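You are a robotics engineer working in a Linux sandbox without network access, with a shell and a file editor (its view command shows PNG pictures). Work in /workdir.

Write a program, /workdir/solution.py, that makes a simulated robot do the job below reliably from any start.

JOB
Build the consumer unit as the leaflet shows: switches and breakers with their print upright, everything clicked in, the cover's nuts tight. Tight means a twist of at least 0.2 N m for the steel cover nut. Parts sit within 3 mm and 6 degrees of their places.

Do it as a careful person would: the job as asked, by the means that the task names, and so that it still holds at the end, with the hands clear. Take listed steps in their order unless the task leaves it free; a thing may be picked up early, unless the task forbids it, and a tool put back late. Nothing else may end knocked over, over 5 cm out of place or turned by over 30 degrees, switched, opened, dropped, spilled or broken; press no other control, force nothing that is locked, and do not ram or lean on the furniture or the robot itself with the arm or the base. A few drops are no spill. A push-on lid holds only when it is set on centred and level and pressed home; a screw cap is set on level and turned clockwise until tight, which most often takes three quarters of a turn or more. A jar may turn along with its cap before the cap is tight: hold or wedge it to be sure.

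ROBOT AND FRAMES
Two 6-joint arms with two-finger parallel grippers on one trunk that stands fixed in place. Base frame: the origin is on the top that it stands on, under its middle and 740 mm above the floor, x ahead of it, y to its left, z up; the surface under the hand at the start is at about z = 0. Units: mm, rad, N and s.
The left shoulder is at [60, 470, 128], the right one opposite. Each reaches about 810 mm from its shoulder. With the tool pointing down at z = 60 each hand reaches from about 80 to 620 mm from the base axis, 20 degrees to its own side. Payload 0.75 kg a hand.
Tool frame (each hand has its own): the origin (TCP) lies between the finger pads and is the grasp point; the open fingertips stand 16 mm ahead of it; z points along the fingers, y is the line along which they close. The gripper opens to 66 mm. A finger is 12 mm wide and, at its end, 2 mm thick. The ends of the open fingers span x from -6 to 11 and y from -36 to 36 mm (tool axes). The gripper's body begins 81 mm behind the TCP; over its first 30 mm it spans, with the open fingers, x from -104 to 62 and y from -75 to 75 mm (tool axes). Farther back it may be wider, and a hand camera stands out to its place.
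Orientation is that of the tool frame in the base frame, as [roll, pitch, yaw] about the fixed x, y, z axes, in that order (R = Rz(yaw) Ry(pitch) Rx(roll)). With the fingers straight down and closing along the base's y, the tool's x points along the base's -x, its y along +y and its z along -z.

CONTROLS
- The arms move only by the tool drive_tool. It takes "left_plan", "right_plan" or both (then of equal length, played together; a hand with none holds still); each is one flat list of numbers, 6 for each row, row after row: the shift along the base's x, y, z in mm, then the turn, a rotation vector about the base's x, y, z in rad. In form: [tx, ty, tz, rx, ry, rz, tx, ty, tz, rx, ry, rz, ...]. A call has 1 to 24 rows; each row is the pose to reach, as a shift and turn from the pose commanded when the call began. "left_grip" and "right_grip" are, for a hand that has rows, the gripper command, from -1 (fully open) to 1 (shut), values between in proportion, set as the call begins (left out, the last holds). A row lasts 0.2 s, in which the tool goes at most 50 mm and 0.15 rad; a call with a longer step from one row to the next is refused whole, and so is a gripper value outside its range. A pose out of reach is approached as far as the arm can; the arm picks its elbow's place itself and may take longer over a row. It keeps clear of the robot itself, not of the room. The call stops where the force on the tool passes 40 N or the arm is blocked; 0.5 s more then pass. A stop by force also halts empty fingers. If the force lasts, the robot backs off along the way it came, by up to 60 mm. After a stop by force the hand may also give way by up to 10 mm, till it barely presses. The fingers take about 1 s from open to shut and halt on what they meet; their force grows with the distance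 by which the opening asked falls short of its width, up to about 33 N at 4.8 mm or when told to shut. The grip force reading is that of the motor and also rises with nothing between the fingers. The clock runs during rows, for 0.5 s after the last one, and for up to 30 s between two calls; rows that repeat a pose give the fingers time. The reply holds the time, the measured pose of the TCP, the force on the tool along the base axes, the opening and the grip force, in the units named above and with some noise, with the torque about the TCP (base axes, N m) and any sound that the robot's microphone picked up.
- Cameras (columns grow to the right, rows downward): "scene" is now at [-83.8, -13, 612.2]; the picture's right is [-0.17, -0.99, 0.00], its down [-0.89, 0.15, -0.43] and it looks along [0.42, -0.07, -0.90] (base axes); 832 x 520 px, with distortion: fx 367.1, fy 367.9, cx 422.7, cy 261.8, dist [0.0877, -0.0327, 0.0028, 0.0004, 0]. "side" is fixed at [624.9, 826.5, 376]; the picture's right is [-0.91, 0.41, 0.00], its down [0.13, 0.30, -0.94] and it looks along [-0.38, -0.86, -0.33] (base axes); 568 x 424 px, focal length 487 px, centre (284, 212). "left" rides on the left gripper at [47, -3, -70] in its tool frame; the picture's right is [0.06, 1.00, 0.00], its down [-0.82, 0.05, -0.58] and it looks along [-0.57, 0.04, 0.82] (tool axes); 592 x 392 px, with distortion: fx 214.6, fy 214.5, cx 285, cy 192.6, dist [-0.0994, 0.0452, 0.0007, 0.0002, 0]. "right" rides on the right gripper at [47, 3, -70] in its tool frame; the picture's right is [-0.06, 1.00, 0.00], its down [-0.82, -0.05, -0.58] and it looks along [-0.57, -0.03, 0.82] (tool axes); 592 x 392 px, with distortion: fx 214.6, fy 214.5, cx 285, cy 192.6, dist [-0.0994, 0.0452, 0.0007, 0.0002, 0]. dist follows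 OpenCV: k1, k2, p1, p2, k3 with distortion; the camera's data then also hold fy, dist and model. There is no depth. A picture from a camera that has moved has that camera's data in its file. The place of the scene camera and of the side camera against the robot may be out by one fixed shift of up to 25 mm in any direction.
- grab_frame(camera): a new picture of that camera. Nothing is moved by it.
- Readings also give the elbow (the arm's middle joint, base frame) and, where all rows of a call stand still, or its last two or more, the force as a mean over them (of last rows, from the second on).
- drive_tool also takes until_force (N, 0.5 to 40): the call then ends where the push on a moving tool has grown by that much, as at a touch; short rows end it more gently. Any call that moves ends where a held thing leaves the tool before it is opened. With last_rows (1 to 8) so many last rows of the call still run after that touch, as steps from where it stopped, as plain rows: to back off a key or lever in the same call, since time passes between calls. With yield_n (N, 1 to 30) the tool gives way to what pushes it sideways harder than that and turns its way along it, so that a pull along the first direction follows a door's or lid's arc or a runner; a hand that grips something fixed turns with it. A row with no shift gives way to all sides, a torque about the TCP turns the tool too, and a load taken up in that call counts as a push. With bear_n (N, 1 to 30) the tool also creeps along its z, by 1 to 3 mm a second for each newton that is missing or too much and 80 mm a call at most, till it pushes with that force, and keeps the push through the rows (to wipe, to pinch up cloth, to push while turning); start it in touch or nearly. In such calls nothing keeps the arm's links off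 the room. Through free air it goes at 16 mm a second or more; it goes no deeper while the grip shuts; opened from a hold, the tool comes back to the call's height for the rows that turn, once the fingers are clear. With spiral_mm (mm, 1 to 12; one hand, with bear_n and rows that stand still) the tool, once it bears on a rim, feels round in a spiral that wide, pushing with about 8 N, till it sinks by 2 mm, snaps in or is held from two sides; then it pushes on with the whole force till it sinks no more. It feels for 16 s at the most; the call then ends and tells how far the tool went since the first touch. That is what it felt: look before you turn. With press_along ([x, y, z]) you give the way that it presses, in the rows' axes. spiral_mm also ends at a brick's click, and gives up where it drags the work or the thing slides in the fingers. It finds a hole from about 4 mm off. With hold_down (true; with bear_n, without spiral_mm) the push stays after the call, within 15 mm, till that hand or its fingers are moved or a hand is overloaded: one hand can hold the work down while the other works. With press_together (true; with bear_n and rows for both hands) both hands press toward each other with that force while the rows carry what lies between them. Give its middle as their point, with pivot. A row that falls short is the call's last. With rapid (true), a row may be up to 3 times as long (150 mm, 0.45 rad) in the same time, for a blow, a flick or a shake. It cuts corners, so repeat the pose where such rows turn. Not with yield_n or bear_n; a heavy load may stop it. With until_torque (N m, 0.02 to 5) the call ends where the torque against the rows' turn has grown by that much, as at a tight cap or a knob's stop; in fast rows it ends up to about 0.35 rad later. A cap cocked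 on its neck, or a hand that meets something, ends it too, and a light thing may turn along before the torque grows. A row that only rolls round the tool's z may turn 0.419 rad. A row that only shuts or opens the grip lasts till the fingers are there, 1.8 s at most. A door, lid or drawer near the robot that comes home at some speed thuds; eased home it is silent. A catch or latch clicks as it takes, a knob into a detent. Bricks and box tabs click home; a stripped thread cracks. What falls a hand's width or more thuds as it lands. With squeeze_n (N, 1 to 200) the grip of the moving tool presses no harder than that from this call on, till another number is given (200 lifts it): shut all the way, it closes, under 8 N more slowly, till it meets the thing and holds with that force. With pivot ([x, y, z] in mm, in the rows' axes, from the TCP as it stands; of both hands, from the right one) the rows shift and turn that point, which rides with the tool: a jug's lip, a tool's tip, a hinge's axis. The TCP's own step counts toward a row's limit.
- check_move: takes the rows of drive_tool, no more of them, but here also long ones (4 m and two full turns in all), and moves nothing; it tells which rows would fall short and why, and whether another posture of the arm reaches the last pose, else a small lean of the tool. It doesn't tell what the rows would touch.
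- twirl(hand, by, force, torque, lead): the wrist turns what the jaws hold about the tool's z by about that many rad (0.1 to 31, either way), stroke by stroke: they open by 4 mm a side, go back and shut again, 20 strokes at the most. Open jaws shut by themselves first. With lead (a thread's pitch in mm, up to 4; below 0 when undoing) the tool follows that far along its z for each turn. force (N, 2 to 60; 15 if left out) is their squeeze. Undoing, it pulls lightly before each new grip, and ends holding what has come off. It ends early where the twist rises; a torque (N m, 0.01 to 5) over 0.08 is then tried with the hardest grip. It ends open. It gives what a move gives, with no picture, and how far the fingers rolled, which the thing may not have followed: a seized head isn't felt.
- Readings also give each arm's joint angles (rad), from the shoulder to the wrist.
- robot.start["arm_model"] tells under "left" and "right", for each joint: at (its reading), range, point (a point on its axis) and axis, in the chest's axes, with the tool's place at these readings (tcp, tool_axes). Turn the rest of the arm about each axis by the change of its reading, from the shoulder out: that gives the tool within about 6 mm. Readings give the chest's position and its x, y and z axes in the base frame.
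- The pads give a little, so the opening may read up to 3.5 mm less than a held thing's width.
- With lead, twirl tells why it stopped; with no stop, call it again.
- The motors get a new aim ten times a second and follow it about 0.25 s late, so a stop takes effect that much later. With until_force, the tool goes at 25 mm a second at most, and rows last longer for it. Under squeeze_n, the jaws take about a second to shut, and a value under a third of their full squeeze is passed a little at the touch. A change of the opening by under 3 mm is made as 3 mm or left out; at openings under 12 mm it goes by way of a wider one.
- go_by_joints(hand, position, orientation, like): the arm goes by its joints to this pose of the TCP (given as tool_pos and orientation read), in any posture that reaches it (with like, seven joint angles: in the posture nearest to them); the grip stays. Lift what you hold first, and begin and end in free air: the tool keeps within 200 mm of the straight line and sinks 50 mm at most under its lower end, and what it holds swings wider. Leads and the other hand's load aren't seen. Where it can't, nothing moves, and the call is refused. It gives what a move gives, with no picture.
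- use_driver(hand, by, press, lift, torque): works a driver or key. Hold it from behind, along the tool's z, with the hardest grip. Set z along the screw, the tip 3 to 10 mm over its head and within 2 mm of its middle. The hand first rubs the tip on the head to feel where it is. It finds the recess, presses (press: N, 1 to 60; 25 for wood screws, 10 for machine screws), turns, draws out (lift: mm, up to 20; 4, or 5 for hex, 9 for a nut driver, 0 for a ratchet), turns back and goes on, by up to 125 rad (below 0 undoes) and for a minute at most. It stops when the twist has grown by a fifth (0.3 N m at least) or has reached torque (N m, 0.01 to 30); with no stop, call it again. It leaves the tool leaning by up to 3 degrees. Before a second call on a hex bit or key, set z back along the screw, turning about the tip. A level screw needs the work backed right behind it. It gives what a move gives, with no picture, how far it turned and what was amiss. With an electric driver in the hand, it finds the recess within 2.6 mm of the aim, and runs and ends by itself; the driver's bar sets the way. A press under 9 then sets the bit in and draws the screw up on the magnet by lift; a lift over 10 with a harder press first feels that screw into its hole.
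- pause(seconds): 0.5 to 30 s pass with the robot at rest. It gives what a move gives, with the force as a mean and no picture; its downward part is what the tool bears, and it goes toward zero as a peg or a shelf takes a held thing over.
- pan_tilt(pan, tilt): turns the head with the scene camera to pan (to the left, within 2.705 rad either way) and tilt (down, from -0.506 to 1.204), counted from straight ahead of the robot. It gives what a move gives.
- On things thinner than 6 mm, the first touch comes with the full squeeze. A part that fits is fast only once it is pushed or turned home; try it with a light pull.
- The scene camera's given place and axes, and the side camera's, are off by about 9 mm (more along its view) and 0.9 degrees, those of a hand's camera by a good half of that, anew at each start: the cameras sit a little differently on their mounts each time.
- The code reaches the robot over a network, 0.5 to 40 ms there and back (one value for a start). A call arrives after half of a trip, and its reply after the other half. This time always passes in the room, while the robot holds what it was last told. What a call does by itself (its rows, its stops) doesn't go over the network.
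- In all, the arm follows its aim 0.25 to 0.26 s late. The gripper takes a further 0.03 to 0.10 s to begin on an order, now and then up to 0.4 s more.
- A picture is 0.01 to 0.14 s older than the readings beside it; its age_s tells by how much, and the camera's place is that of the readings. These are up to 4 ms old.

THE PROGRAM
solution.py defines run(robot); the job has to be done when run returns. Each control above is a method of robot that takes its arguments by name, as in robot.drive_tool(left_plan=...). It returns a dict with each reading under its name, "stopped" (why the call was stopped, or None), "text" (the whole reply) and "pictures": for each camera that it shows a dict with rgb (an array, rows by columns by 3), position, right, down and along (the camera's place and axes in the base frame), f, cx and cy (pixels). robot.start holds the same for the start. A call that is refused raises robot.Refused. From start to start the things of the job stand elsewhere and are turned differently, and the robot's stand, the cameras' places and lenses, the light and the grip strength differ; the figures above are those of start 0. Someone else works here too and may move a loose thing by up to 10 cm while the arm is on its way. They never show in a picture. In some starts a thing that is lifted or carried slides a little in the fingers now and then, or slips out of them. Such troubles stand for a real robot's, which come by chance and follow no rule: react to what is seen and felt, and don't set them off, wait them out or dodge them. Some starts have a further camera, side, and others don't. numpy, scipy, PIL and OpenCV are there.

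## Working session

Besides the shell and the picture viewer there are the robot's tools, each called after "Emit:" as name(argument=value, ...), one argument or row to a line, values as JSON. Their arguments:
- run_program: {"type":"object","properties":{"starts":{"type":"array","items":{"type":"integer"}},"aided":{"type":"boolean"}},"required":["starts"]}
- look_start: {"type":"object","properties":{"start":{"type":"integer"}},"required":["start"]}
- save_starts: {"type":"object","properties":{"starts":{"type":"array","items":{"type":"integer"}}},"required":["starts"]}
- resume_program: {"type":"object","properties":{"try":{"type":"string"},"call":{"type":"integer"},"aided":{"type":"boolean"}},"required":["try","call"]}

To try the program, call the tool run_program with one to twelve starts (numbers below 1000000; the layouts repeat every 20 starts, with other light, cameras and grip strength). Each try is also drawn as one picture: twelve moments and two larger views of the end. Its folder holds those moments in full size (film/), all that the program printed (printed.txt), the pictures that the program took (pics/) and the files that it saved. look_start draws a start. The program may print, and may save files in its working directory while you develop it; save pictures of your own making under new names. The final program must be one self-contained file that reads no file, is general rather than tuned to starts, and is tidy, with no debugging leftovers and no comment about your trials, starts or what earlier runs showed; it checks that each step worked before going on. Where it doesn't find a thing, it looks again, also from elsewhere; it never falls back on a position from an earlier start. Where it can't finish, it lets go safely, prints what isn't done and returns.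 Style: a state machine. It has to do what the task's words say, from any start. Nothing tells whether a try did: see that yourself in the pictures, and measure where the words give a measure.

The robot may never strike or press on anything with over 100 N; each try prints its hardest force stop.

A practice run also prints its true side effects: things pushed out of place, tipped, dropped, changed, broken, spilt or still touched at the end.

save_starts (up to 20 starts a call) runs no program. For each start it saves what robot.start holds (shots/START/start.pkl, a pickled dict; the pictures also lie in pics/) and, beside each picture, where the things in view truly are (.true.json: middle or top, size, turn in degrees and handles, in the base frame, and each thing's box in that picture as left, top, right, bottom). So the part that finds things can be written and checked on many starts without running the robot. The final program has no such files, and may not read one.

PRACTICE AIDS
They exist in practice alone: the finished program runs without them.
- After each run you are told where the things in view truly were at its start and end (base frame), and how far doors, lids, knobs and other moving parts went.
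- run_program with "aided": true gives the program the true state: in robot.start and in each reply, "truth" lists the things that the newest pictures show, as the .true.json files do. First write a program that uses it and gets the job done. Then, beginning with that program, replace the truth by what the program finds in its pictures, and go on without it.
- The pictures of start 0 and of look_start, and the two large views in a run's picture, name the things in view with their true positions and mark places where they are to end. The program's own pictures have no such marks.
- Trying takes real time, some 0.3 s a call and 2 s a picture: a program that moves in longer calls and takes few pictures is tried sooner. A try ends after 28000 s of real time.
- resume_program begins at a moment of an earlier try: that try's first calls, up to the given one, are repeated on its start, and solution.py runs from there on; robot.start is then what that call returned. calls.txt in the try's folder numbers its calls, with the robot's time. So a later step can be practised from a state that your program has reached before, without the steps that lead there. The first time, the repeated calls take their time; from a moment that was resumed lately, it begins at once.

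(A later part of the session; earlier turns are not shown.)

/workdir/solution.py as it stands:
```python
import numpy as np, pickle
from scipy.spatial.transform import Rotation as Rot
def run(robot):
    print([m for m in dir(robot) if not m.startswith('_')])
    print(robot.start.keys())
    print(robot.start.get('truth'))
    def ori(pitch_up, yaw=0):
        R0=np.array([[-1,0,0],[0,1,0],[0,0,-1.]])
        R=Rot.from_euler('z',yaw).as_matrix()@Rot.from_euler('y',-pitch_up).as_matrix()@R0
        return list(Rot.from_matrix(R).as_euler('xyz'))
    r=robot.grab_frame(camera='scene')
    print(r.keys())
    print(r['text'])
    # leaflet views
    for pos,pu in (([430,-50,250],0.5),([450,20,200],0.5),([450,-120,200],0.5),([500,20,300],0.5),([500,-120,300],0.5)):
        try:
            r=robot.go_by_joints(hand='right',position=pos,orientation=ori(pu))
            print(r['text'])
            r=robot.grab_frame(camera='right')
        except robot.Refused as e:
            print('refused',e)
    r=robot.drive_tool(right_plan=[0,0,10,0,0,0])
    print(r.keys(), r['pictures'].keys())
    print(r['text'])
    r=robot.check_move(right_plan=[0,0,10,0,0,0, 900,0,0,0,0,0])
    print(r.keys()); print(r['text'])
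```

View /workdir/tmp/a.png

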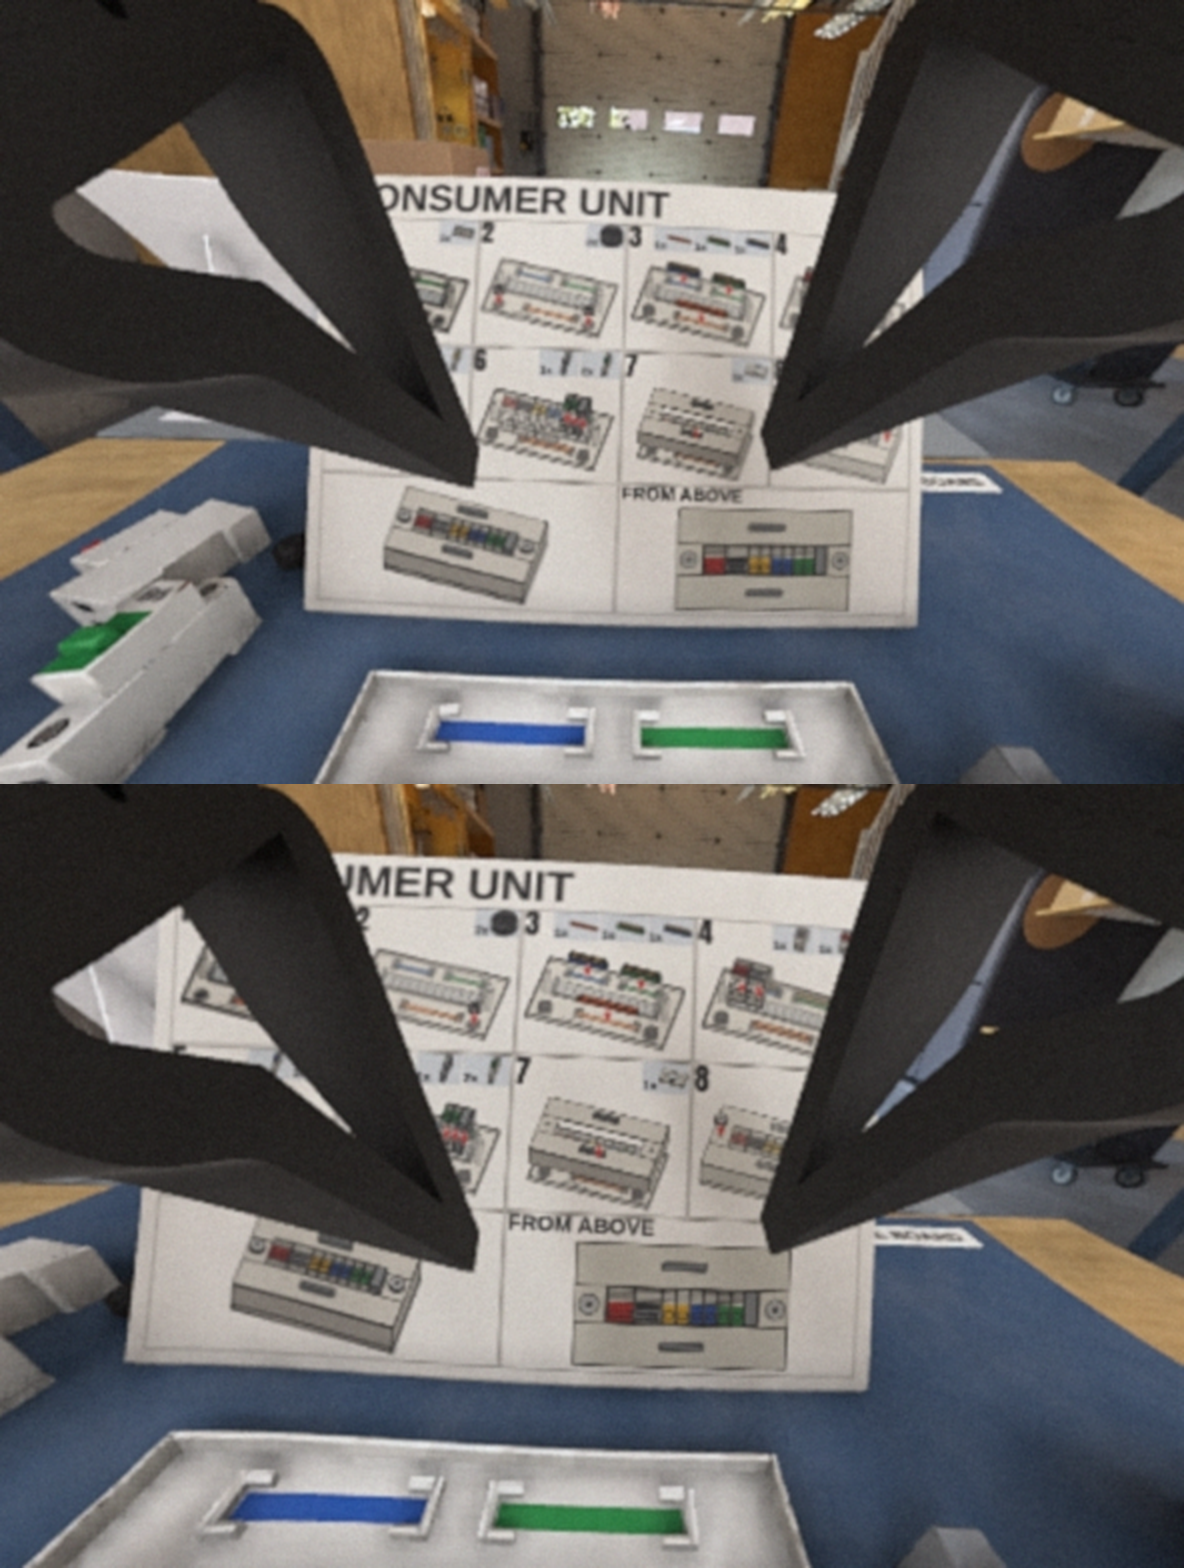

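```bash
cd /workdir && cat > tmp/leaf.py <<'EOF'
import pickle,json,numpy as np,cv2
out=[]
for n in range(20):
    s=pickle.load(open(f'shots/{n}/start.pkl','rb'))
    t=[t for t in json.load(open(f'shots/{n}/pics/000_scene.true.json'))['things'] if 'base' in t['name']][0]
    best=None
    for c in ('scene','right'):
        p=s['pictures'][c]
        R=np.array([p['right'],p['down'],p['along']])
        # plane of leaflet approx
        u,v=np.meshgrid(np.linspace(30,-230,260),np.linspace(150,-10,160))
        P=np.stack([t['centre'][0]+150+v*0.5,t['centre'][1]+u,9+v*0.87],-1)
        q=(P-p['position'])@R.T
        K=np.array([[p['f'],0,p['cx']],[0,p['fy'],p['cy']],[0,0,1]])
        uv,_=cv2.projectPoints(q.reshape(-1,3),np.zeros(3),np.zeros(3),K,p['dist'])
        uv=uv.reshape(160,260,2).astype(np.float32)
        out.append(cv2.remap(p['rgb'],uv[...,0],uv[...,1],cv2.INTER_CUBIC))
    if n<20: print(n,[ (c,round(p['f']),p['rgb'].shape[:2]) for c,p in s['pictures'].items()], s['pictures']['scene']['position'], s['head pan, tilt'])
im=np.vstack([np.hstack(out[i:i+6]) if len(out[i:i+6])==6 else np.hstack(out[i:]+[out[0]*0]*(6-len(out[i:]))) for i in range(0,40,6)])
cv2.imwrite('tmp/a.png',im[...,::-1])
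EOF
python3 tmp/leaf.py; which gcc cc g++; python3 -c "
import cv2,scipy,numpy,PIL;print(cv2.__version__,scipy.__version__,numpy.__version__,PIL.__version__)
try:
    import matplotlib; print('mpl')
except Exception as e: print(e)"
```

```text
0 [('scene', 367, (520, 832)), ('right', 215, (392, 592)), ('left', 215, (392, 592)), ('side', 487, (424, 568))] [-83.8 -13.  612.2] [-0.169, 1.129]
1 [('scene', 355, (520, 832)), ('right', 215, (392, 592)), ('left', 215, (392, 592)), ('side', 505, (424, 568))] [-73.8 -10.9 620. ] [-0.126, 1.033]
2 [('scene', 408, (520, 832)), ('right', 215, (392, 592)), ('left', 215, (392, 592)), ('side', 554, (424, 568))] [-63.8 -16.4 630.8] [-0.169, 0.916]
3 [('scene', 414, (520, 832)), ('right', 215, (392, 592)), ('left', 215, (392, 592)), ('side', 512, (424, 568))] [-61.8 -12.8 632.3] [-0.129, 0.901]
4 [('scene', 314, (520, 832)), ('right', 215, (392, 592)), ('left', 215, (392, 592)), ('side', 464, (424, 568))] [-71.6 -14.1 622.5] [-0.159, 1.005]
5 [('scene', 426, (520, 832)), ('right', 215, (392, 592)), ('left', 215, (392, 592)), ('side', 582, (424, 568))] [-64.8 -22.6 631. ] [-0.234, 0.915]
6 [('scene', 425, (520, 832)), ('right', 215, (392, 592)), ('left', 215, (392, 592)), ('side', 508, (424, 568))] [-63.4  -4.3 629.9] [-0.044, 0.927]
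7 [('scene', 324, (520, 832)), ('right', 215, (392, 592)), ('left', 215, (392, 592)), ('side', 500, (424, 568))] [-73.5 -15.1 620.9] [-0.173, 1.023]
8 [('scene', 418, (520, 832)), ('right', 215, (392, 592)), ('left', 215, (392, 592)), ('side', 456, (424, 568))] [-71.6 -15.6 622.7] [-0.175, 1.004]
9 [('scene', 363, (520, 832)), ('right', 215, (392, 592)), ('left', 215, (392, 592)), ('side', 497, (424, 568))] [-75.  -13.7 619.4] [-0.161, 1.042]
10 [('scene', 341, (520, 832)), ('right', 215, (392, 592)), ('left', 215, (392, 592)), ('side', 523, (424, 568))] [-6.950e+01 -6.000e-01  6.233e+02] [-0.007, 0.997]
11 [('scene', 358, (520, 832)), ('right', 215, (392, 592)), ('left', 215, (392, 592)), ('side', 498, (424, 568))] [-64.7  -9.1 628.7] [-0.096, 0.939]
12 [('scene', 348, (520, 832)), ('right', 215, (392, 592)), ('left', 215, (392, 592)), ('side', 550, (424, 568))] [-82.5  -9.  612.7] [-0.115, 1.122]
13 [('scene', 335, (520, 832)), ('right', 215, (392, 592)), ('left', 215, (392, 592)), ('side', 467, (424, 568))] [-63.1 -23.7 633.3] [-0.239, 0.89]
14 [('scene', 332, (520, 832)), ('right', 215, (392, 592)), ('left', 215, (392, 592)), ('side', 480, (424, 568))] [-73.8  -5.  619.5] [-0.058, 1.038]
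15 [('scene', 372, (520, 832)), ('right', 215, (392, 592)), ('left', 215, (392, 592)), ('side', 582, (424, 568))] [-62.3 -17.8 632.8] [-0.18, 0.897]
16 [('scene', 318, (520, 832)), ('right', 215, (392, 592)), ('left', 215, (392, 592)), ('side', 474, (424, 568))] [-61.1  -3.3 632.4] [-0.033, 0.901]
17 [('scene', 320, (520, 832)), ('right', 215, (392, 592)), ('left', 215, (392, 592)), ('side', 558, (424, 568))] [-8.150e+01  6.000e-01  6.132e+02] [0.009, 1.117]
18 [('scene', 353, (520, 832)), ('right', 215, (392, 592)), ('left', 215, (392, 592)), ('side', 578, (424, 568))] [-65.  -25.7 631.7] [-0.264, 0.908]
19 [('scene', 352, (520, 832)), ('right', 215, (392, 592)), ('left', 215, (392, 592)), ('side', 582, (424, 568))] [-71.5 -13.4 622.5] [-0.15, 1.005]
4.12.0 1.16.1 2.3.5 12.3.0
No module named 'matplotlib'which: no gcc in (/usr/local/sbin:/usr/local/bin:/usr/sbin:/usr/bin:/sbin:/bin)
which: no cc in (/usr/local/sbin:/usr/local/bin:/usr/sbin:/usr/bin:/sbin:/bin)
which: no g++ in (/usr/local/sbin:/usr/local/bin:/usr/sbin:/usr/bin:/sbin:/bin)
```

View /workdir/tmp/a.png

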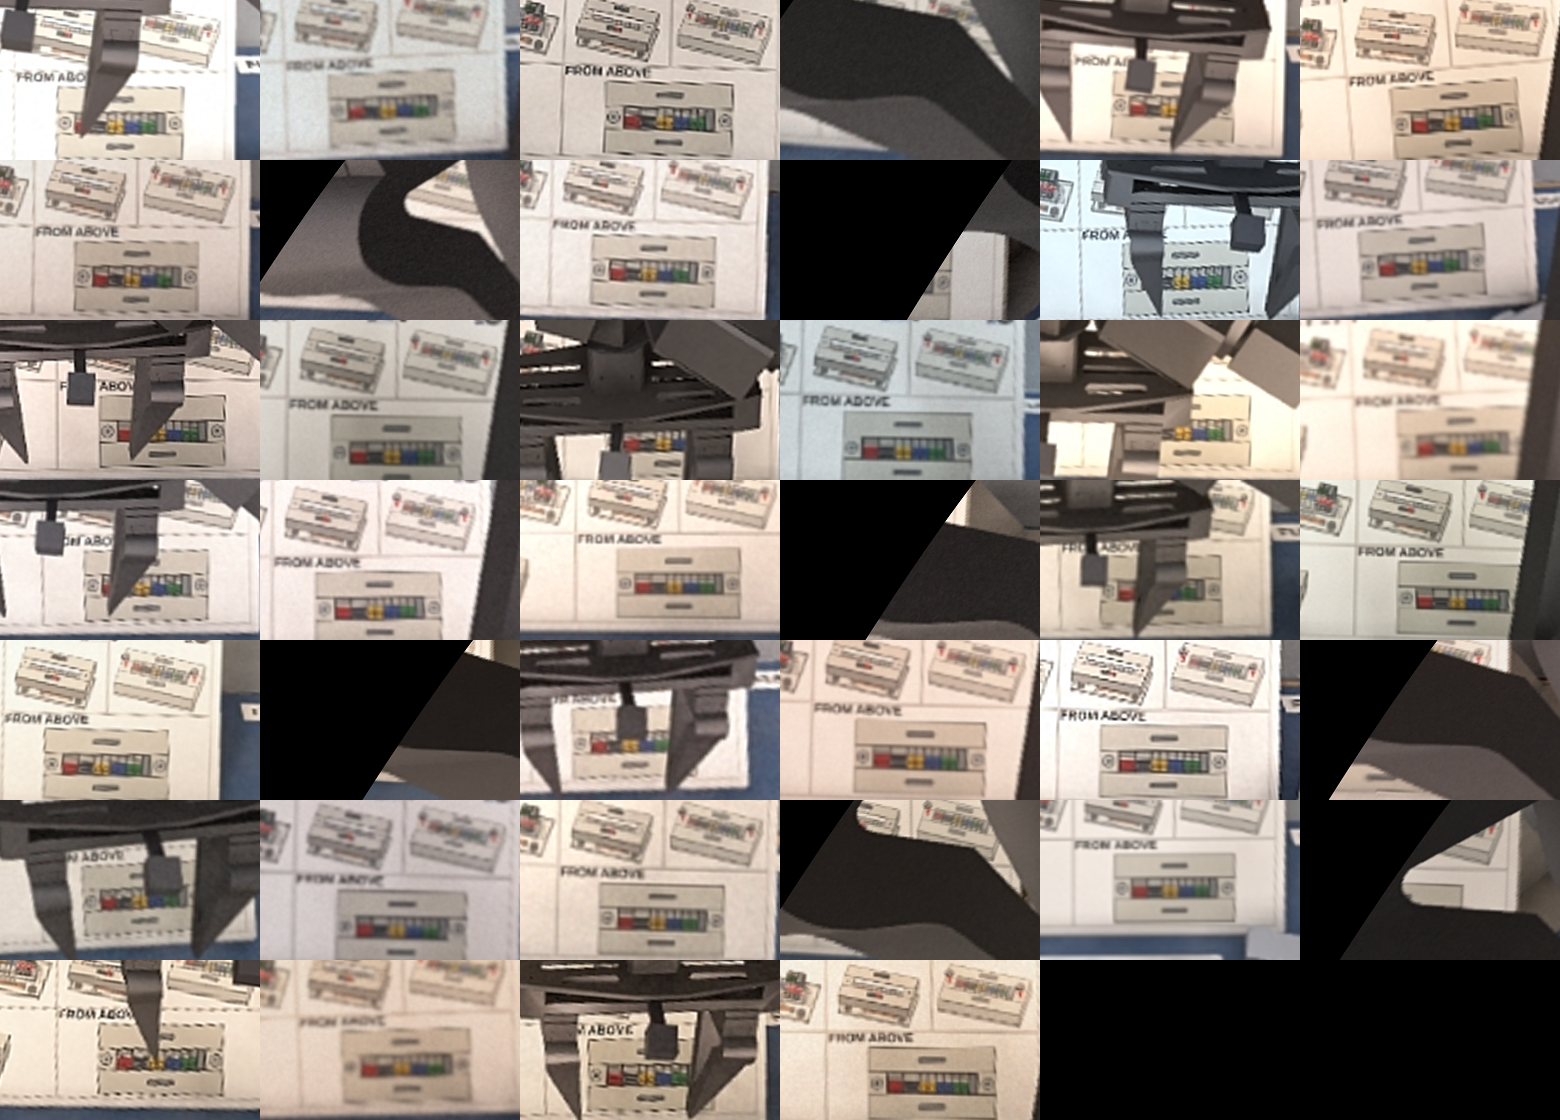

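```bash
cd /workdir
cat > tmp/t.py <<'EOF'
import pickle,numpy as np,cv2
np.set_printoptions(precision=2,suppress=True,linewidth=200)
for n in range(20):
    s=pickle.load(open(f'shots/{n}/start.pkl','rb'))
    o=[]
    for c in ('scene','left','right'):
        g=cv2.cvtColor(s['pictures'][c]['rgb'],cv2.COLOR_RGB2GRAY).astype(np.float32)
        g1=np.hypot(cv2.Sobel(g,-1,1,0),cv2.Sobel(g,-1,0,1)); gb=cv2.GaussianBlur(g,(0,0),2); g2=np.hypot(cv2.Sobel(gb,-1,1,0),cv2.Sobel(gb,-1,0,1))
        m=g2>np.percentile(g2,97)
        o.append((c,round(float(np.percentile(g1[m],90)/np.percentile(g2[m],90)),2),round(float(np.median(np.abs(cv2.Laplacian(g,-1)))),1),int(g.mean())))
    a=s['arm_model']['left']; P=np.array(a['point']); b=s['arm_model']['right']; Q=np.array(b['point'])
    print(n,o,P[1],Q[1],np.linalg.norm(P[3]-P[1]).round(1),np.linalg.norm(P[5]-P[3]).round(1),np.linalg.norm(P[5]-a['tcp']).round(1),s['chest position'],s['left_tool_pos'],s['right_tool_pos'])
EOF
python3 tmp/t.py
```

```text
0 [('scene', 2.53, 3.0, 139), ('left', 2.24, 3.0, 106), ('right', 1.95, 6.0, 115)] [ 60. 470.   0.] [  60. -470.    0.] 305.8 300.0 199.7 [0.0, 0.0, 128.3] [341.1, 241.8, 242.9] [286.4, -30.7, 269.9]
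1 [('scene', 2.94, 5.0, 114), ('left', 1.92, 2.0, 94), ('right', 1.99, 4.0, 113)] [ 60. 470.   0.] [  60. -470.    0.] 305.9 299.9 199.8 [0.0, -0.1, 128.2] [315.6, 275.6, 276.8] [396.0, -469.3, 269.5]
2 [('scene', 2.32, 2.0, 110), ('left', 2.06, 2.0, 96), ('right', 2.39, 3.0, 109)] [ 60. 470.   0.] [  60. -470.    0.] 305.8 300.1 199.7 [0.1, -0.1, 127.9] [306.4, 175.9, 242.9] [339.8, -91.0, 241.2]
3 [('scene', 2.5, 5.0, 114), ('left', 1.86, 3.0, 107), ('right', 1.98, 5.0, 120)] [ 60. 470.   0.] [  60. -470.    0.] 305.9 300.1 199.7 [0.2, -0.1, 128.0] [354.1, 331.0, 300.7] [394.7, -470.6, 202.1]
4 [('scene', 2.77, 6.0, 107), ('left', 2.36, 2.0, 114), ('right', 2.03, 5.0, 90)] [ 60. 470.   0.] [  60. -470.    0.] 305.8 300.1 199.7 [-0.2, -0.1, 127.8] [364.9, 456.5, 293.0] [394.7, -469.4, 202.4]
5 [('scene', 2.83, 3.0, 113), ('left', 2.22, 5.0, 121), ('right', 2.04, 3.0, 111)] [ 60. 470.   0.] [  60. -470.    0.] 305.9 300.0 199.7 [-0.1, -0.1, 128.2] [317.2, 155.8, 242.6] [329.4, -124.4, 242.1]
6 [('scene', 2.9, 5.0, 110), ('left', 2.21, 3.0, 97), ('right', 2.16, 4.0, 103)] [ 60. 470.   0.] [  60. -470.    0.] 305.9 300.0 199.7 [-0.1, 0.0, 128.0] [408.7, 354.9, 243.4] [348.1, -48.0, 240.9]
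7 [('scene', 2.92, 4.0, 112), ('left', 2.03, 3.0, 103), ('right', 2.18, 5.0, 103)] [ 60. 470.   0.] [  60. -470.    0.] 305.9 300.0 199.7 [0.2, 0.2, 128.1] [318.1, 271.7, 310.5] [287.4, -20.2, 241.3]
8 [('scene', 2.47, 3.0, 116), ('left', 2.22, 4.0, 123), ('right', 1.77, 3.0, 115)] [ 60. 470.   0.] [  60. -470.    0.] 305.9 300.0 199.7 [-0.0, -0.1, 127.9] [277.8, 220.0, 299.2] [287.0, -15.4, 241.0]
9 [('scene', 2.63, 4.0, 100), ('left', 2.39, 4.0, 100), ('right', 2.18, 5.0, 123)] [ 60. 470.   0.] [  60. -470.    0.] 305.9 300.0 199.7 [0.0, 0.0, 128.1] [297.3, 192.4, 296.4] [348.3, -48.1, 241.2]
10 [('scene', 2.47, 5.0, 120), ('left', 2.05, 4.0, 102), ('right', 1.96, 4.0, 119)] [ 60. 470.   0.] [  60. -470.    0.] 305.9 300.0 199.7 [0.1, 0.1, 128.1] [383.6, 408.7, 244.0] [394.6, -470.3, 201.9]
11 [('scene', 2.38, 4.0, 107), ('left', 2.1, 2.0, 106), ('right', 2.4, 3.0, 108)] [ 60. 470.   0.] [  60. -470.    0.] 305.9 300.1 199.7 [0.1, -0.1, 128.0] [296.9, 193.3, 253.2] [344.1, -70.5, 224.3]
12 [('scene', 2.59, 4.0, 118), ('left', 2.22, 3.0, 118), ('right', 2.19, 2.0, 112)] [ 60. 470.   0.] [  60. -470.    0.] 305.9 299.9 199.7 [-0.1, -0.2, 127.9] [364.4, 415.6, 244.2] [394.9, -470.5, 202.3]
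13 [('scene', 2.46, 6.0, 109), ('left', 2.53, 3.0, 127), ('right', 2.15, 4.0, 110)] [ 60. 470.   0.] [  60. -470.    0.] 305.9 300.0 199.7 [-0.1, -0.1, 128.0] [325.0, 138.0, 242.5] [331.8, -117.6, 242.1]
14 [('scene', 2.91, 5.0, 100), ('left', 2.25, 3.0, 104), ('right', 2.07, 3.0, 108)] [ 60. 470.   0.] [  60. -470.    0.] 305.9 300.1 199.7 [0.1, -0.1, 128.0] [280.8, 362.4, 267.9] [395.2, -469.7, 202.1]
15 [('scene', 2.38, 5.0, 110), ('left', 2.33, 5.0, 112), ('right', 2.01, 4.0, 106)] [ 60. 470.   0.] [  60. -470.    0.] 305.9 300.0 199.8 [0.1, -0.0, 128.3] [325.3, 137.2, 241.7] [270.8, -98.3, 283.5]
16 [('scene', 2.6, 6.0, 119), ('left', 2.05, 2.0, 93), ('right', 2.33, 3.0, 108)] [ 60. 470.   0.] [  60. -470.    0.] 305.9 300.0 199.7 [0.2, -0.0, 128.1] [352.8, 323.3, 244.2] [395.1, -468.7, 236.7]
17 [('scene', 2.3, 2.0, 116), ('left', 2.01, 2.0, 105), ('right', 2.05, 3.0, 103)] [ 60. 470.   0.] [  60. -470.    0.] 305.9 299.9 199.7 [-0.1, 0.0, 128.0] [356.8, 335.2, 243.9] [394.8, -469.5, 201.9]
18 [('scene', 2.86, 4.0, 120), ('left', 2.14, 3.0, 116), ('right', 1.78, 4.0, 111)] [ 60. 470.   0.] [  60. -470.    0.] 305.9 299.9 199.7 [-0.3, 0.1, 127.8] [308.6, 172.7, 242.7] [322.4, -143.6, 276.5]
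19 [('scene', 2.71, 6.0, 105), ('left', 2.41, 5.0, 101), ('right', 2.43, 6.0, 109)] [ 60. 470.   0.] [  60. -470.    0.] 305.9 300.0 199.7 [-0.0, -0.0, 128.0] [315.4, 160.2, 242.4] [336.1, -105.8, 242.1]
```

```bash
mkdir -p /workdir/dev && cd /workdir && cat > dev/k0.py <<'EOF'
"""first exploration helpers"""
import numpy as np, pickle, cv2, math
from scipy.spatial.transform import Rotation as Rot
SIDE={'left':1,'right':-1}
def Rx(a): c,s=math.cos(a),math.sin(a); return np.array([[1,0,0],[0,c,-s],[0,s,c]])
def Ry(a): c,s=math.cos(a),math.sin(a); return np.array([[c,0,s],[0,1,0],[-s,0,c]])
def Rz(a): c,s=math.cos(a),math.sin(a); return np.array([[c,-s,0],[s,c,0],[0,0,1]])
def pose(R=None,p=(0,0,0)):
    T=np.eye(4)
    if R is not None: T[:3,:3]=R
    T[:3,3]=p; return T
def inv(T): return pose(T[:3,:3].T,-T[:3,:3].T@T[:3,3])
def rotvec(R): return Rot.from_matrix(R).as_rotvec()
def rotm(v): return Rot.from_rotvec(v).as_matrix()
TOOL0=np.array([[0,0,1],[0,1,0],[-1,0,0.]])
def fk(hand,q):
    s=SIDE[hand]; q=np.asarray(q,float)
    if len(q)==7: q=np.delete(q,2)
    R=Rz(-s*q[0])@Ry(q[1]); p=np.array([60,s*470,128.])+R@[60,0,300]
    R=R@Ry(q[2]-math.pi/2); p=p+R@[300,0,0]
    R=R@Rx(-s*q[3])@Ry(q[4])@Rx(-s*q[5]); p=p+R@[199.7,0,0]
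    return pose(R@TOOL0,p)
def ik(hand,T):
    s=SIDE[hand]; w=T[:3,3]-199.7*T[:3,2]-[60,s*470,128.]
    az=math.atan2(w[1],w[0]); r=math.hypot(w[0],w[1]); d=math.hypot(r,w[2]); a=math.hypot(60,300); b=300
    if d>a+b-1: return None
    al=math.acos((a*a+d*d-b*b)/(2*a*d)); be=math.acos((a*a+b*b-d*d)/(2*a*b))
    el=math.atan2(w[2],r)+al
    q1=math.atan2(300,60)-el; pit=-el+math.pi-be; q2=pit-q1+math.pi/2
    M=(Rz(az)@Ry(pit)).T@T[:3,:3]@TOOL0.T
    q4=math.acos(np.clip(M[0,0],-1,1)); q3=math.atan2(M[1,0],-M[2,0]); q5=math.atan2(M[0,1],M[0,2])
    return np.array([-s*az,q1,q2,-s*q3,q4,-s*q5])
def tool_R(yaw=0,lean=0,side=0):
    "yaw: heading that camera looks toward; lean>0: fingers point toward heading"
    return Rz(yaw)@Ry(-lean)@Rx(side)@np.diag([-1,1,-1.])
class Rig:
    def __init__(s,robot):
        s.r=robot; s.last=robot.start; s.cmd={h:s.meas(h) for h in SIDE}; s.log=[]; s.truth=robot.start.get('truth')
    def meas(s,h): return pose(Rot.from_euler('xyz',s.last[h+'_orientation']).as_matrix(),s.last[h+'_tool_pos'])
    def show(s,h,tag=''):
        M=s.meas(h); C=s.cmd[h]
        print(tag,'t',s.last['t'],h,'pos',M[:3,3].round(1),'err',(M[:3,3]-C[:3,3]).round(1),np.degrees(rotvec(M[:3,:3]@C[:3,:3].T)).round(1),'F',s.last[h+'_force'],'w',s.last[h+'_gripper_width'],s.last[h+'_grasp_force'],'stop',s.last['stopped'],[l for l in s.last['text'].split('\n') if 'sound' in l or 'hear' in l])
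    def move(s,h,T,grip=None,speed=40,turn=0.14,hold=0,**kw):
        while True:
            C=s.cmd[h]; d=T[:3,3]-C[:3,3]; v=rotvec(T[:3,:3]@C[:3,:3].T)
            n=max(1,math.ceil(np.linalg.norm(d)/speed),math.ceil(np.linalg.norm(v)/turn)); m=min(n,24-hold)
            rows=[np.r_[d,v]*(i+1)/n for i in range(m)]
            if m==n: rows+=[rows[-1]]*hold
            a={h+'_plan':[float(x) for r in rows for x in r]}
            if grip is not None: a[h+'_grip']=float(grip)
            s.last=s.r.drive_tool(**a,**kw)
            s.cmd[h]=pose(rotm(rows[-1][3:])@C[:3,:3],C[:3,3]+rows[-1][:3])
            if s.last['stopped']: s.cmd[h]=s.meas(h); return s.last
            if m==n: return s.last
    def jump(s,h,T):
        q=ik(h,T)
        s.last=s.r.go_by_joints(hand=h,position=[float(x) for x in T[:3,3]],orientation=[float(x) for x in Rot.from_matrix(T[:3,:3]).as_euler('xyz')],like=[float(x) for x in np.insert(q,2,0)])
        s.cmd[h]=T.copy()
    def snap(s,cam,tag=''):
        r=s.r.grab_frame(camera=cam); p=dict(r['pictures'][cam])
        e=dict(p); e['rgb']=cv2.imencode('.png',p['rgb'][...,::-1])[1].tobytes()
        s.log.append(dict(cam=cam,tag=tag,pic=e,read={k:v for k,v in s.last.items() if k not in('pictures','text','arm_model')},cmd={h:s.cmd[h].copy() for h in SIDE},truth=r.get('truth'),text=r['text']))
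        return p
    def save(s): pickle.dump(s.log,open('log.pkl','wb'))
    def thing(s,name):
        return [t for t in s.truth if name in t['name']]
def load(run):
    L=pickle.load(open(f'/workdir/runs/{run}/log.pkl','rb'))
    for e in L: e['pic']['rgb']=cv2.imdecode(np.frombuffer(e['pic']['rgb'],np.uint8),1)[...,::-1].copy()
    return L
EOF
cat > tmp/t.py <<'EOF'
import sys; sys.path.insert(0,'dev')
from k0 import *
np.set_printoptions(precision=3,suppress=True,linewidth=200)
for n in range(0,20,3):
    s=pickle.load(open(f'shots/{n}/start.pkl','rb'))
    for h in SIDE:
        T=fk(h,s[h+'_joint angles']); M=pose(Rot.from_euler('xyz',s[h+'_orientation']).as_matrix(),s[h+'_tool_pos'])
        p=s['pictures'][h]; C=pose(np.array([p['right'],p['down'],p['along']]).T,p['position'])
        X=inv(M)@C
        print(n,h,T[:3,3]-M[:3,3],rotvec(T[:3,:3]@M[:3,:3].T),ik(h,M)-np.delete(s[h+'_joint angles'],2),X[:3,3],X[:3,2],X[:3,0])
EOF
python3 tmp/t.py
cat > tmp/ex1.py <<'EOF'

def run(robot):
    import os,sys
    print(os.getcwd(),os.listdir('.'),os.path.exists('/workdir/dev'),os.cpu_count())
    np.set_printoptions(precision=2,suppress=True,linewidth=200)
    g=Rig(robot); h='left'
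    b=g.thing('base')[0]['centre']
    def go(p,yaw,lean,tag='',side=0):
        T=pose(tool_R(math.radians(yaw),math.radians(lean),math.radians(side)),p)
        q=ik(h,T)
        if q is None: print('unreach',p,yaw,lean); return
        g.move(h,T,hold=2); g.show(h,tag); g.snap(h,tag)
    bx,by=b[:2]
    go([bx-60,by+200,200],-30,0)
    go([bx,by+30,160],0,0,'base')
    go([bx+30,by+60,120],0,0,'base')
    go([bx+30,by-20,120],0,10,'base')
    go([bx+40,by+40,70],0,0,'sock')
    go([bx-10,by+50,70],0,0,'rail')
    go([bx-40,by+60,65],0,0,'hole')
    go([bx-30,by+20,70],0,25,'railside')
    go([bx-30,by+20,130],0,25)
    go([bx,by+20,130],-90,15,'base')
    go([bx,by+20,65],-90,15,'rail')
    go([bx,by-40,65],-90,35,'rail')
    go([bx,by+20,130],-90,15)
    go([bx-20,by+60,130],-135,0,'base')
    go([bx-20,by+60,130],-45,0,'base')
    go([bx-20,by+60,130],45,0,'base')
    go([bx-20,by+60,130],90,0,'base')
    go([bx-20,by+60,70],90,0,'post')
    go([bx-20,by+60,130],90,0)
    g.snap('scene'); g.snap('side')
    g.save()
EOF
cat dev/k0.py tmp/ex1.py > solution.py
```

```text
0 left [ 0.15  -0.168 -0.245] [0.001 0.001 0.001] [-0.    -0.002  0.002  0.    -0.002 -0.001] [ 47.705  -3.889 -69.8  ] [-0.574  0.033  0.818] [0.06  0.998 0.002]
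0 right [ 0.489 -0.058 -0.3  ] [-0.001 -0.     0.001] [ 0.001 -0.004  0.006  0.001 -0.003  0.002] [ 46.842   2.048 -69.242] [-0.575 -0.036  0.818] [-0.059  0.998  0.003]
3 left [ 0.028 -0.189 -0.434] [ 0.001  0.002 -0.   ] [-0.001 -0.002  0.     0.    -0.001 -0.   ] [ 46.733  -3.17  -70.055] [-0.575  0.034  0.817] [0.06  0.998 0.   ]
3 right [ 0.594 -0.469  0.383] [-0.    -0.001 -0.   ] [ 0.001 -0.001  0.003  0.001 -0.001  0.001] [ 46.952   3.189 -69.526] [-0.575 -0.035  0.817] [-0.06   0.998  0.001]
6 left [0.609 0.149 0.223] [ 0.001 -0.001 -0.001] [ 0.    -0.001  0.002  0.001 -0.     0.001] [ 46.257  -3.    -70.1  ] [-0.575  0.035  0.817] [ 0.06   0.998 -0.   ]
6 right [ 0.695  0.038 -0.259] [0.001 0.001 0.   ] [ 0.002 -0.006  0.01  -0.002 -0.005  0.001] [ 46.842   3.229 -69.728] [-0.574 -0.033  0.818] [-0.058  0.998 -0.001]
9 left [ 0.868 -0.167 -0.306] [-0.     0.001  0.001] [ 0.002 -0.003  0.002 -0.001 -0.     0.001] [ 46.834  -2.071 -70.184] [-0.575  0.033  0.817] [0.06  0.998 0.002]
9 right [ 0.352 -0.069  0.12 ] [0.002 0.    0.   ] [ 0.001  0.002 -0.003 -0.002  0.003  0.001] [ 47.638   2.846 -69.209] [-0.575 -0.034  0.817] [-0.059  0.998 -0.   ]
12 left [0.225 0.226 0.524] [-0.     0.    -0.002] [ 0.001 -0.001  0.002 -0.    -0.002  0.003] [ 47.869  -3.621 -69.963] [-0.573  0.034  0.819] [ 0.058  0.998 -0.   ]
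12 right [0.395 0.102 0.183] [-0.    -0.001  0.003] [-0.001 -0.001  0.002  0.    -0.     0.002] [ 46.938   2.035 -69.324] [-0.573 -0.033  0.819] [-0.059  0.998 -0.001]
15 left [ 0.112 -0.24   0.326] [ 0.     0.001 -0.001] [ 0.    -0.002  0.003 -0.001 -0.002  0.001] [ 46.405  -2.265 -70.117] [-0.574  0.035  0.818] [ 0.06   0.998 -0.   ]
15 right [0.366 0.634 0.165] [ 0.003 -0.     0.001] [ 0.001 -0.001  0.002 -0.001  0.001  0.001] [ 47.393   3.545 -69.219] [-0.574 -0.034  0.818] [-0.06   0.998 -0.   ]
18 left [ 0.401 -0.254  0.076] [ 0.001 -0.     0.001] [ 0.    -0.002  0.003  0.001 -0.001 -0.001] [ 46.973  -2.074 -69.99 ] [-0.575  0.035  0.818] [ 0.059  0.998 -0.001]
18 right [ 0.241  0.521 -0.491] [-0.001  0.002  0.001] [-0.    -0.003  0.003 -0.001 -0.001  0.001] [ 47.715   3.078 -69.589] [-0.574 -0.036  0.818] [-0.062  0.998  0.   ]
```

Emit:
run_program(
  starts=[4],
  aided=true,
)

```text
start 4: the program ran to its end; ended at 37 s after 40 calls; force stops 0; side effects: none; picture: runs/003_start4/film.png
truly, at the start (base frame, mm): consumer unit base middle [363.0, 52.0, 52.0], turned -91.0 degrees; orange busbar middle [222.0, -36.0, 16.0], turned -91.0 degrees; white front cover middle [360.0, -348.0, 43.0], turned -104.0 degrees; cable grommet middle [190.0, 225.0, 20.0], turned 33.0 degrees; cable grommet middle [137.0, 165.0, 14.0], turned -83.0 degrees; blue neutral bar middle [151.0, -21.0, 14.0], turned 44.0 degrees; green earth bar middle [168.0, 63.0, 15.0], turned 175.0 degrees; red main switch middle [505.0, 491.0, 25.0], turned 89.0 degrees; black trip switch middle [422.0, 482.0, 27.0], turned 87.0 degrees; yellow breaker middle [317.0, 342.0, 46.0], turned -91.0 degrees; yellow breaker middle [316.0, 242.0, 46.0], turned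 -91.0 degrees; blue breaker middle [318.0, 442.0, 46.0], turned -91.0 degrees; blue breaker middle [316.0, 292.0, 46.0], turned -91.0 degrees; green breaker middle [318.0, 392.0, 46.0], turned -91.0 degrees; green breaker middle [441.0, 296.0, 46.0], turned -91.0 degrees; grey blanking module middle [393.0, -150.0, 18.0], turned -110.0 degrees
truly, at the end (base frame, mm): consumer unit base middle [363.0, 52.0, 52.0], turned -91.0 degrees; orange busbar middle [222.0, -36.0, 16.0], turned -91.0 degrees; white front cover middle [360.0, -348.0, 43.0], turned -104.0 degrees; cable grommet middle [190.0, 225.0, 20.0], turned 33.0 degrees; cable grommet middle [137.0, 165.0, 14.0], turned -83.0 degrees; blue neutral bar middle [151.0, -21.0, 14.0], turned 44.0 degrees; green earth bar middle [168.0, 63.0, 15.0], turned 175.0 degrees; red main switch middle [505.0, 491.0, 25.0], turned 89.0 degrees; black trip switch middle [422.0, 482.0, 27.0], turned 87.0 degrees; yellow breaker middle [317.0, 342.0, 46.0], turned -91.0 degrees; yellow breaker middle [316.0, 242.0, 46.0], turned -91.0 degrees; blue breaker middle [318.0, 442.0, 46.0], turned -91.0 degrees; blue breaker middle [316.0, 292.0, 46.0], turned -91.0 degrees; green breaker middle [318.0, 392.0, 46.0], turned -91.0 degrees; green breaker middle [441.0, 296.0, 46.0], turned -91.0 degrees; grey blanking module middle [393.0, -150.0, 18.0], turned -110.0 degrees
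/workdir/runs/003_start4 ['.link', 'solution.py', 'printed.txt', 'pics'] True 2
 t 2.2 left pos [305.2 255.3 201.3] err [2.2 3.3 1.3] [ 0.1 -0.2 -0.1] F [-2.2, 2.6, 1.4] w 66.0 0.1 stop None []
base t 4.2 left pos [361.4  86.1 157.8] err [-1.6  4.1 -2.2] [ 1.1 -0.1 -0.3] F [-7.5, 8.9, -3.0] w 66.0 0.1 stop None []
base t 5.7 left pos [390.6 112.6 119.6] err [-2.4  0.6 -0.4] [ 0.8 -0.3  0.3] F [2.7, -3.3, 2.2] w 66.0 0.1 stop None []
base t 7.1 left pos [389.3  33.3 116.5] err [-3.7  1.3 -3.5] [ 1.2  0.1 -0.3] F [-8.3, 10.8, -2.0] w 66.0 0.1 stop None []
sock t 8.5 left pos [400.1  94.9  58.4] err [ -2.9   2.9 -11.6] [1.9 0.4 0.2] F [8.8, -9.7, -0.5] w 66.0 0.2 stop None []
rail t 9.9 left pos [348.9 102.5  61.2] err [-4.1  0.5 -8.8] [ 1.8  0.3 -0.2] F [7.5, -8.6, -1.6] w 66.0 0.0 stop None []
hole t 11.2 left pos [320.2 113.6  58.7] err [-2.8  1.6 -6.3] [ 1.7  0.1 -0.1] F [6.0, -8.7, -2.2] w 66.0 0.1 stop None []
railside t 13.0 left pos [331.1  74.4  69.1] err [-1.9  2.4 -0.9] [ 0.7 -0.5  0. ] F [1.5, 0.1, 1.1] w 66.0 0.1 stop None []
 t 14.4 left pos [329.7  78.1 114.1] err [ -3.3   6.1 -15.9] [2.2 0.1 0.6] F [1.4, -0.3, -5.1] w 66.0 0.1 stop None []
base t 17.8 left pos [359.4  74.2 125.4] err [-3.6  2.2 -4.6] [0.1 1.  0.2] F [-6.7, 7.5, -0.4] w 66.0 0.0 stop None []
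rail t 19.2 left pos [362.4  70.6  66.7] err [-0.6 -1.4  1.7] [-0.4  0.5  0.6] F [0.3, -1.4, 3.2] w 66.0 0.1 stop None []
rail t 20.9 left pos [360.3  10.8  64.8] err [-2.7 -1.2 -0.2] [-0.3  0.6 -0. ] F [1.3, -1.1, 4.5] w 66.0 0.1 stop None []
 t 22.5 left pos [361.9  72.2 114.4] err [ -1.1   0.2 -15.6] [ 1.   1.8 -0.6] F [1.0, -0.8, -5.1] w 66.0 0.2 stop None []
base t 24.7 left pos [344.6 114.8 122.1] err [ 1.6  2.8 -7.9] [0.6 1.7 0.7] F [7.2, -7.9, -0.4] w 66.0 0.2 stop None []
base t 28.1 left pos [342.8 115.3 120.7] err [-0.2  3.3 -9.3] [ 1.   0.5 -0.3] F [1.9, -2.1, -2.4] w 66.0 0.0 stop None []
base t 31.6 left pos [341.7 116.1 125.1] err [-1.3  4.1 -4.9] [ 1.8  0.4 -0.2] F [-4.1, 5.8, -3.0] w 66.0 0.0 stop None []
base t 33.8 left pos [340.5 115.  126.8] err [-2.5  3.  -3.2] [ 2.1  1.  -0.2] F [-2.1, 5.0, -0.8] w 66.0 0.0 stop None []
post t 35.2 left pos [341.3 114.5  71.9] err [-1.7  2.5  1.9] [ 1.4  0.5 -0.3] F [0.9, -0.8, 4.1] w 66.0 0.0 stop None []
 t 36.6 left pos [339.1 117.3 115.3] err [ -3.9   5.3 -14.7] [ 3.   1.8 -0.1] F [-0.1, -0.3, -4.7] w 66.0 0.0 stop None []
```

```bash
cd /workdir && cat > dev/mont.py <<'EOF'
import sys; sys.path.insert(0,'/workdir/dev')
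import numpy as np,cv2,pickle
def montage(ims,out='/workdir/tmp/a.png',cols=2,labels=None):
    h=max(i.shape[0] for i in ims); w=max(i.shape[1] for i in ims); rows=-(-len(ims)//cols)
    M=np.zeros((rows*h,cols*w,3),np.uint8)
    for k,i in enumerate(ims):
        i=np.ascontiguousarray(i).copy()
        if labels: cv2.putText(i,str(labels[k]),(4,16),0,0.55,(255,255,0),2)
        M[k//cols*h:k//cols*h+i.shape[0],k%cols*w:k%cols*w+i.shape[1]]=i
    cv2.imwrite(out,M[...,::-1])
if __name__=='__main__':
    from k0 import load
    L=load(sys.argv[1]); idx=eval(sys.argv[2]); sc=float(sys.argv[3]) if len(sys.argv)>3 else 1; cols=int(sys.argv[4]) if len(sys.argv)>4 else 2
    crop=eval(sys.argv[5]) if len(sys.argv)>5 else (0,0,2000,2000)
    montage([cv2.resize(L[i]['pic']['rgb'][crop[1]:crop[3],crop[0]:crop[2]],None,fx=sc,fy=sc,interpolation=cv2.INTER_CUBIC if sc>=1 else cv2.INTER_AREA) for i in idx],cols=cols,labels=[f"{i} {L[i]['tag']}" for i in idx])
EOF
python3 dev/mont.py 003_start4 "[1,4,5,6,7,10,11,17]" 1.35 2 "(0,0,592,290)"
```

```text
(no output)
```

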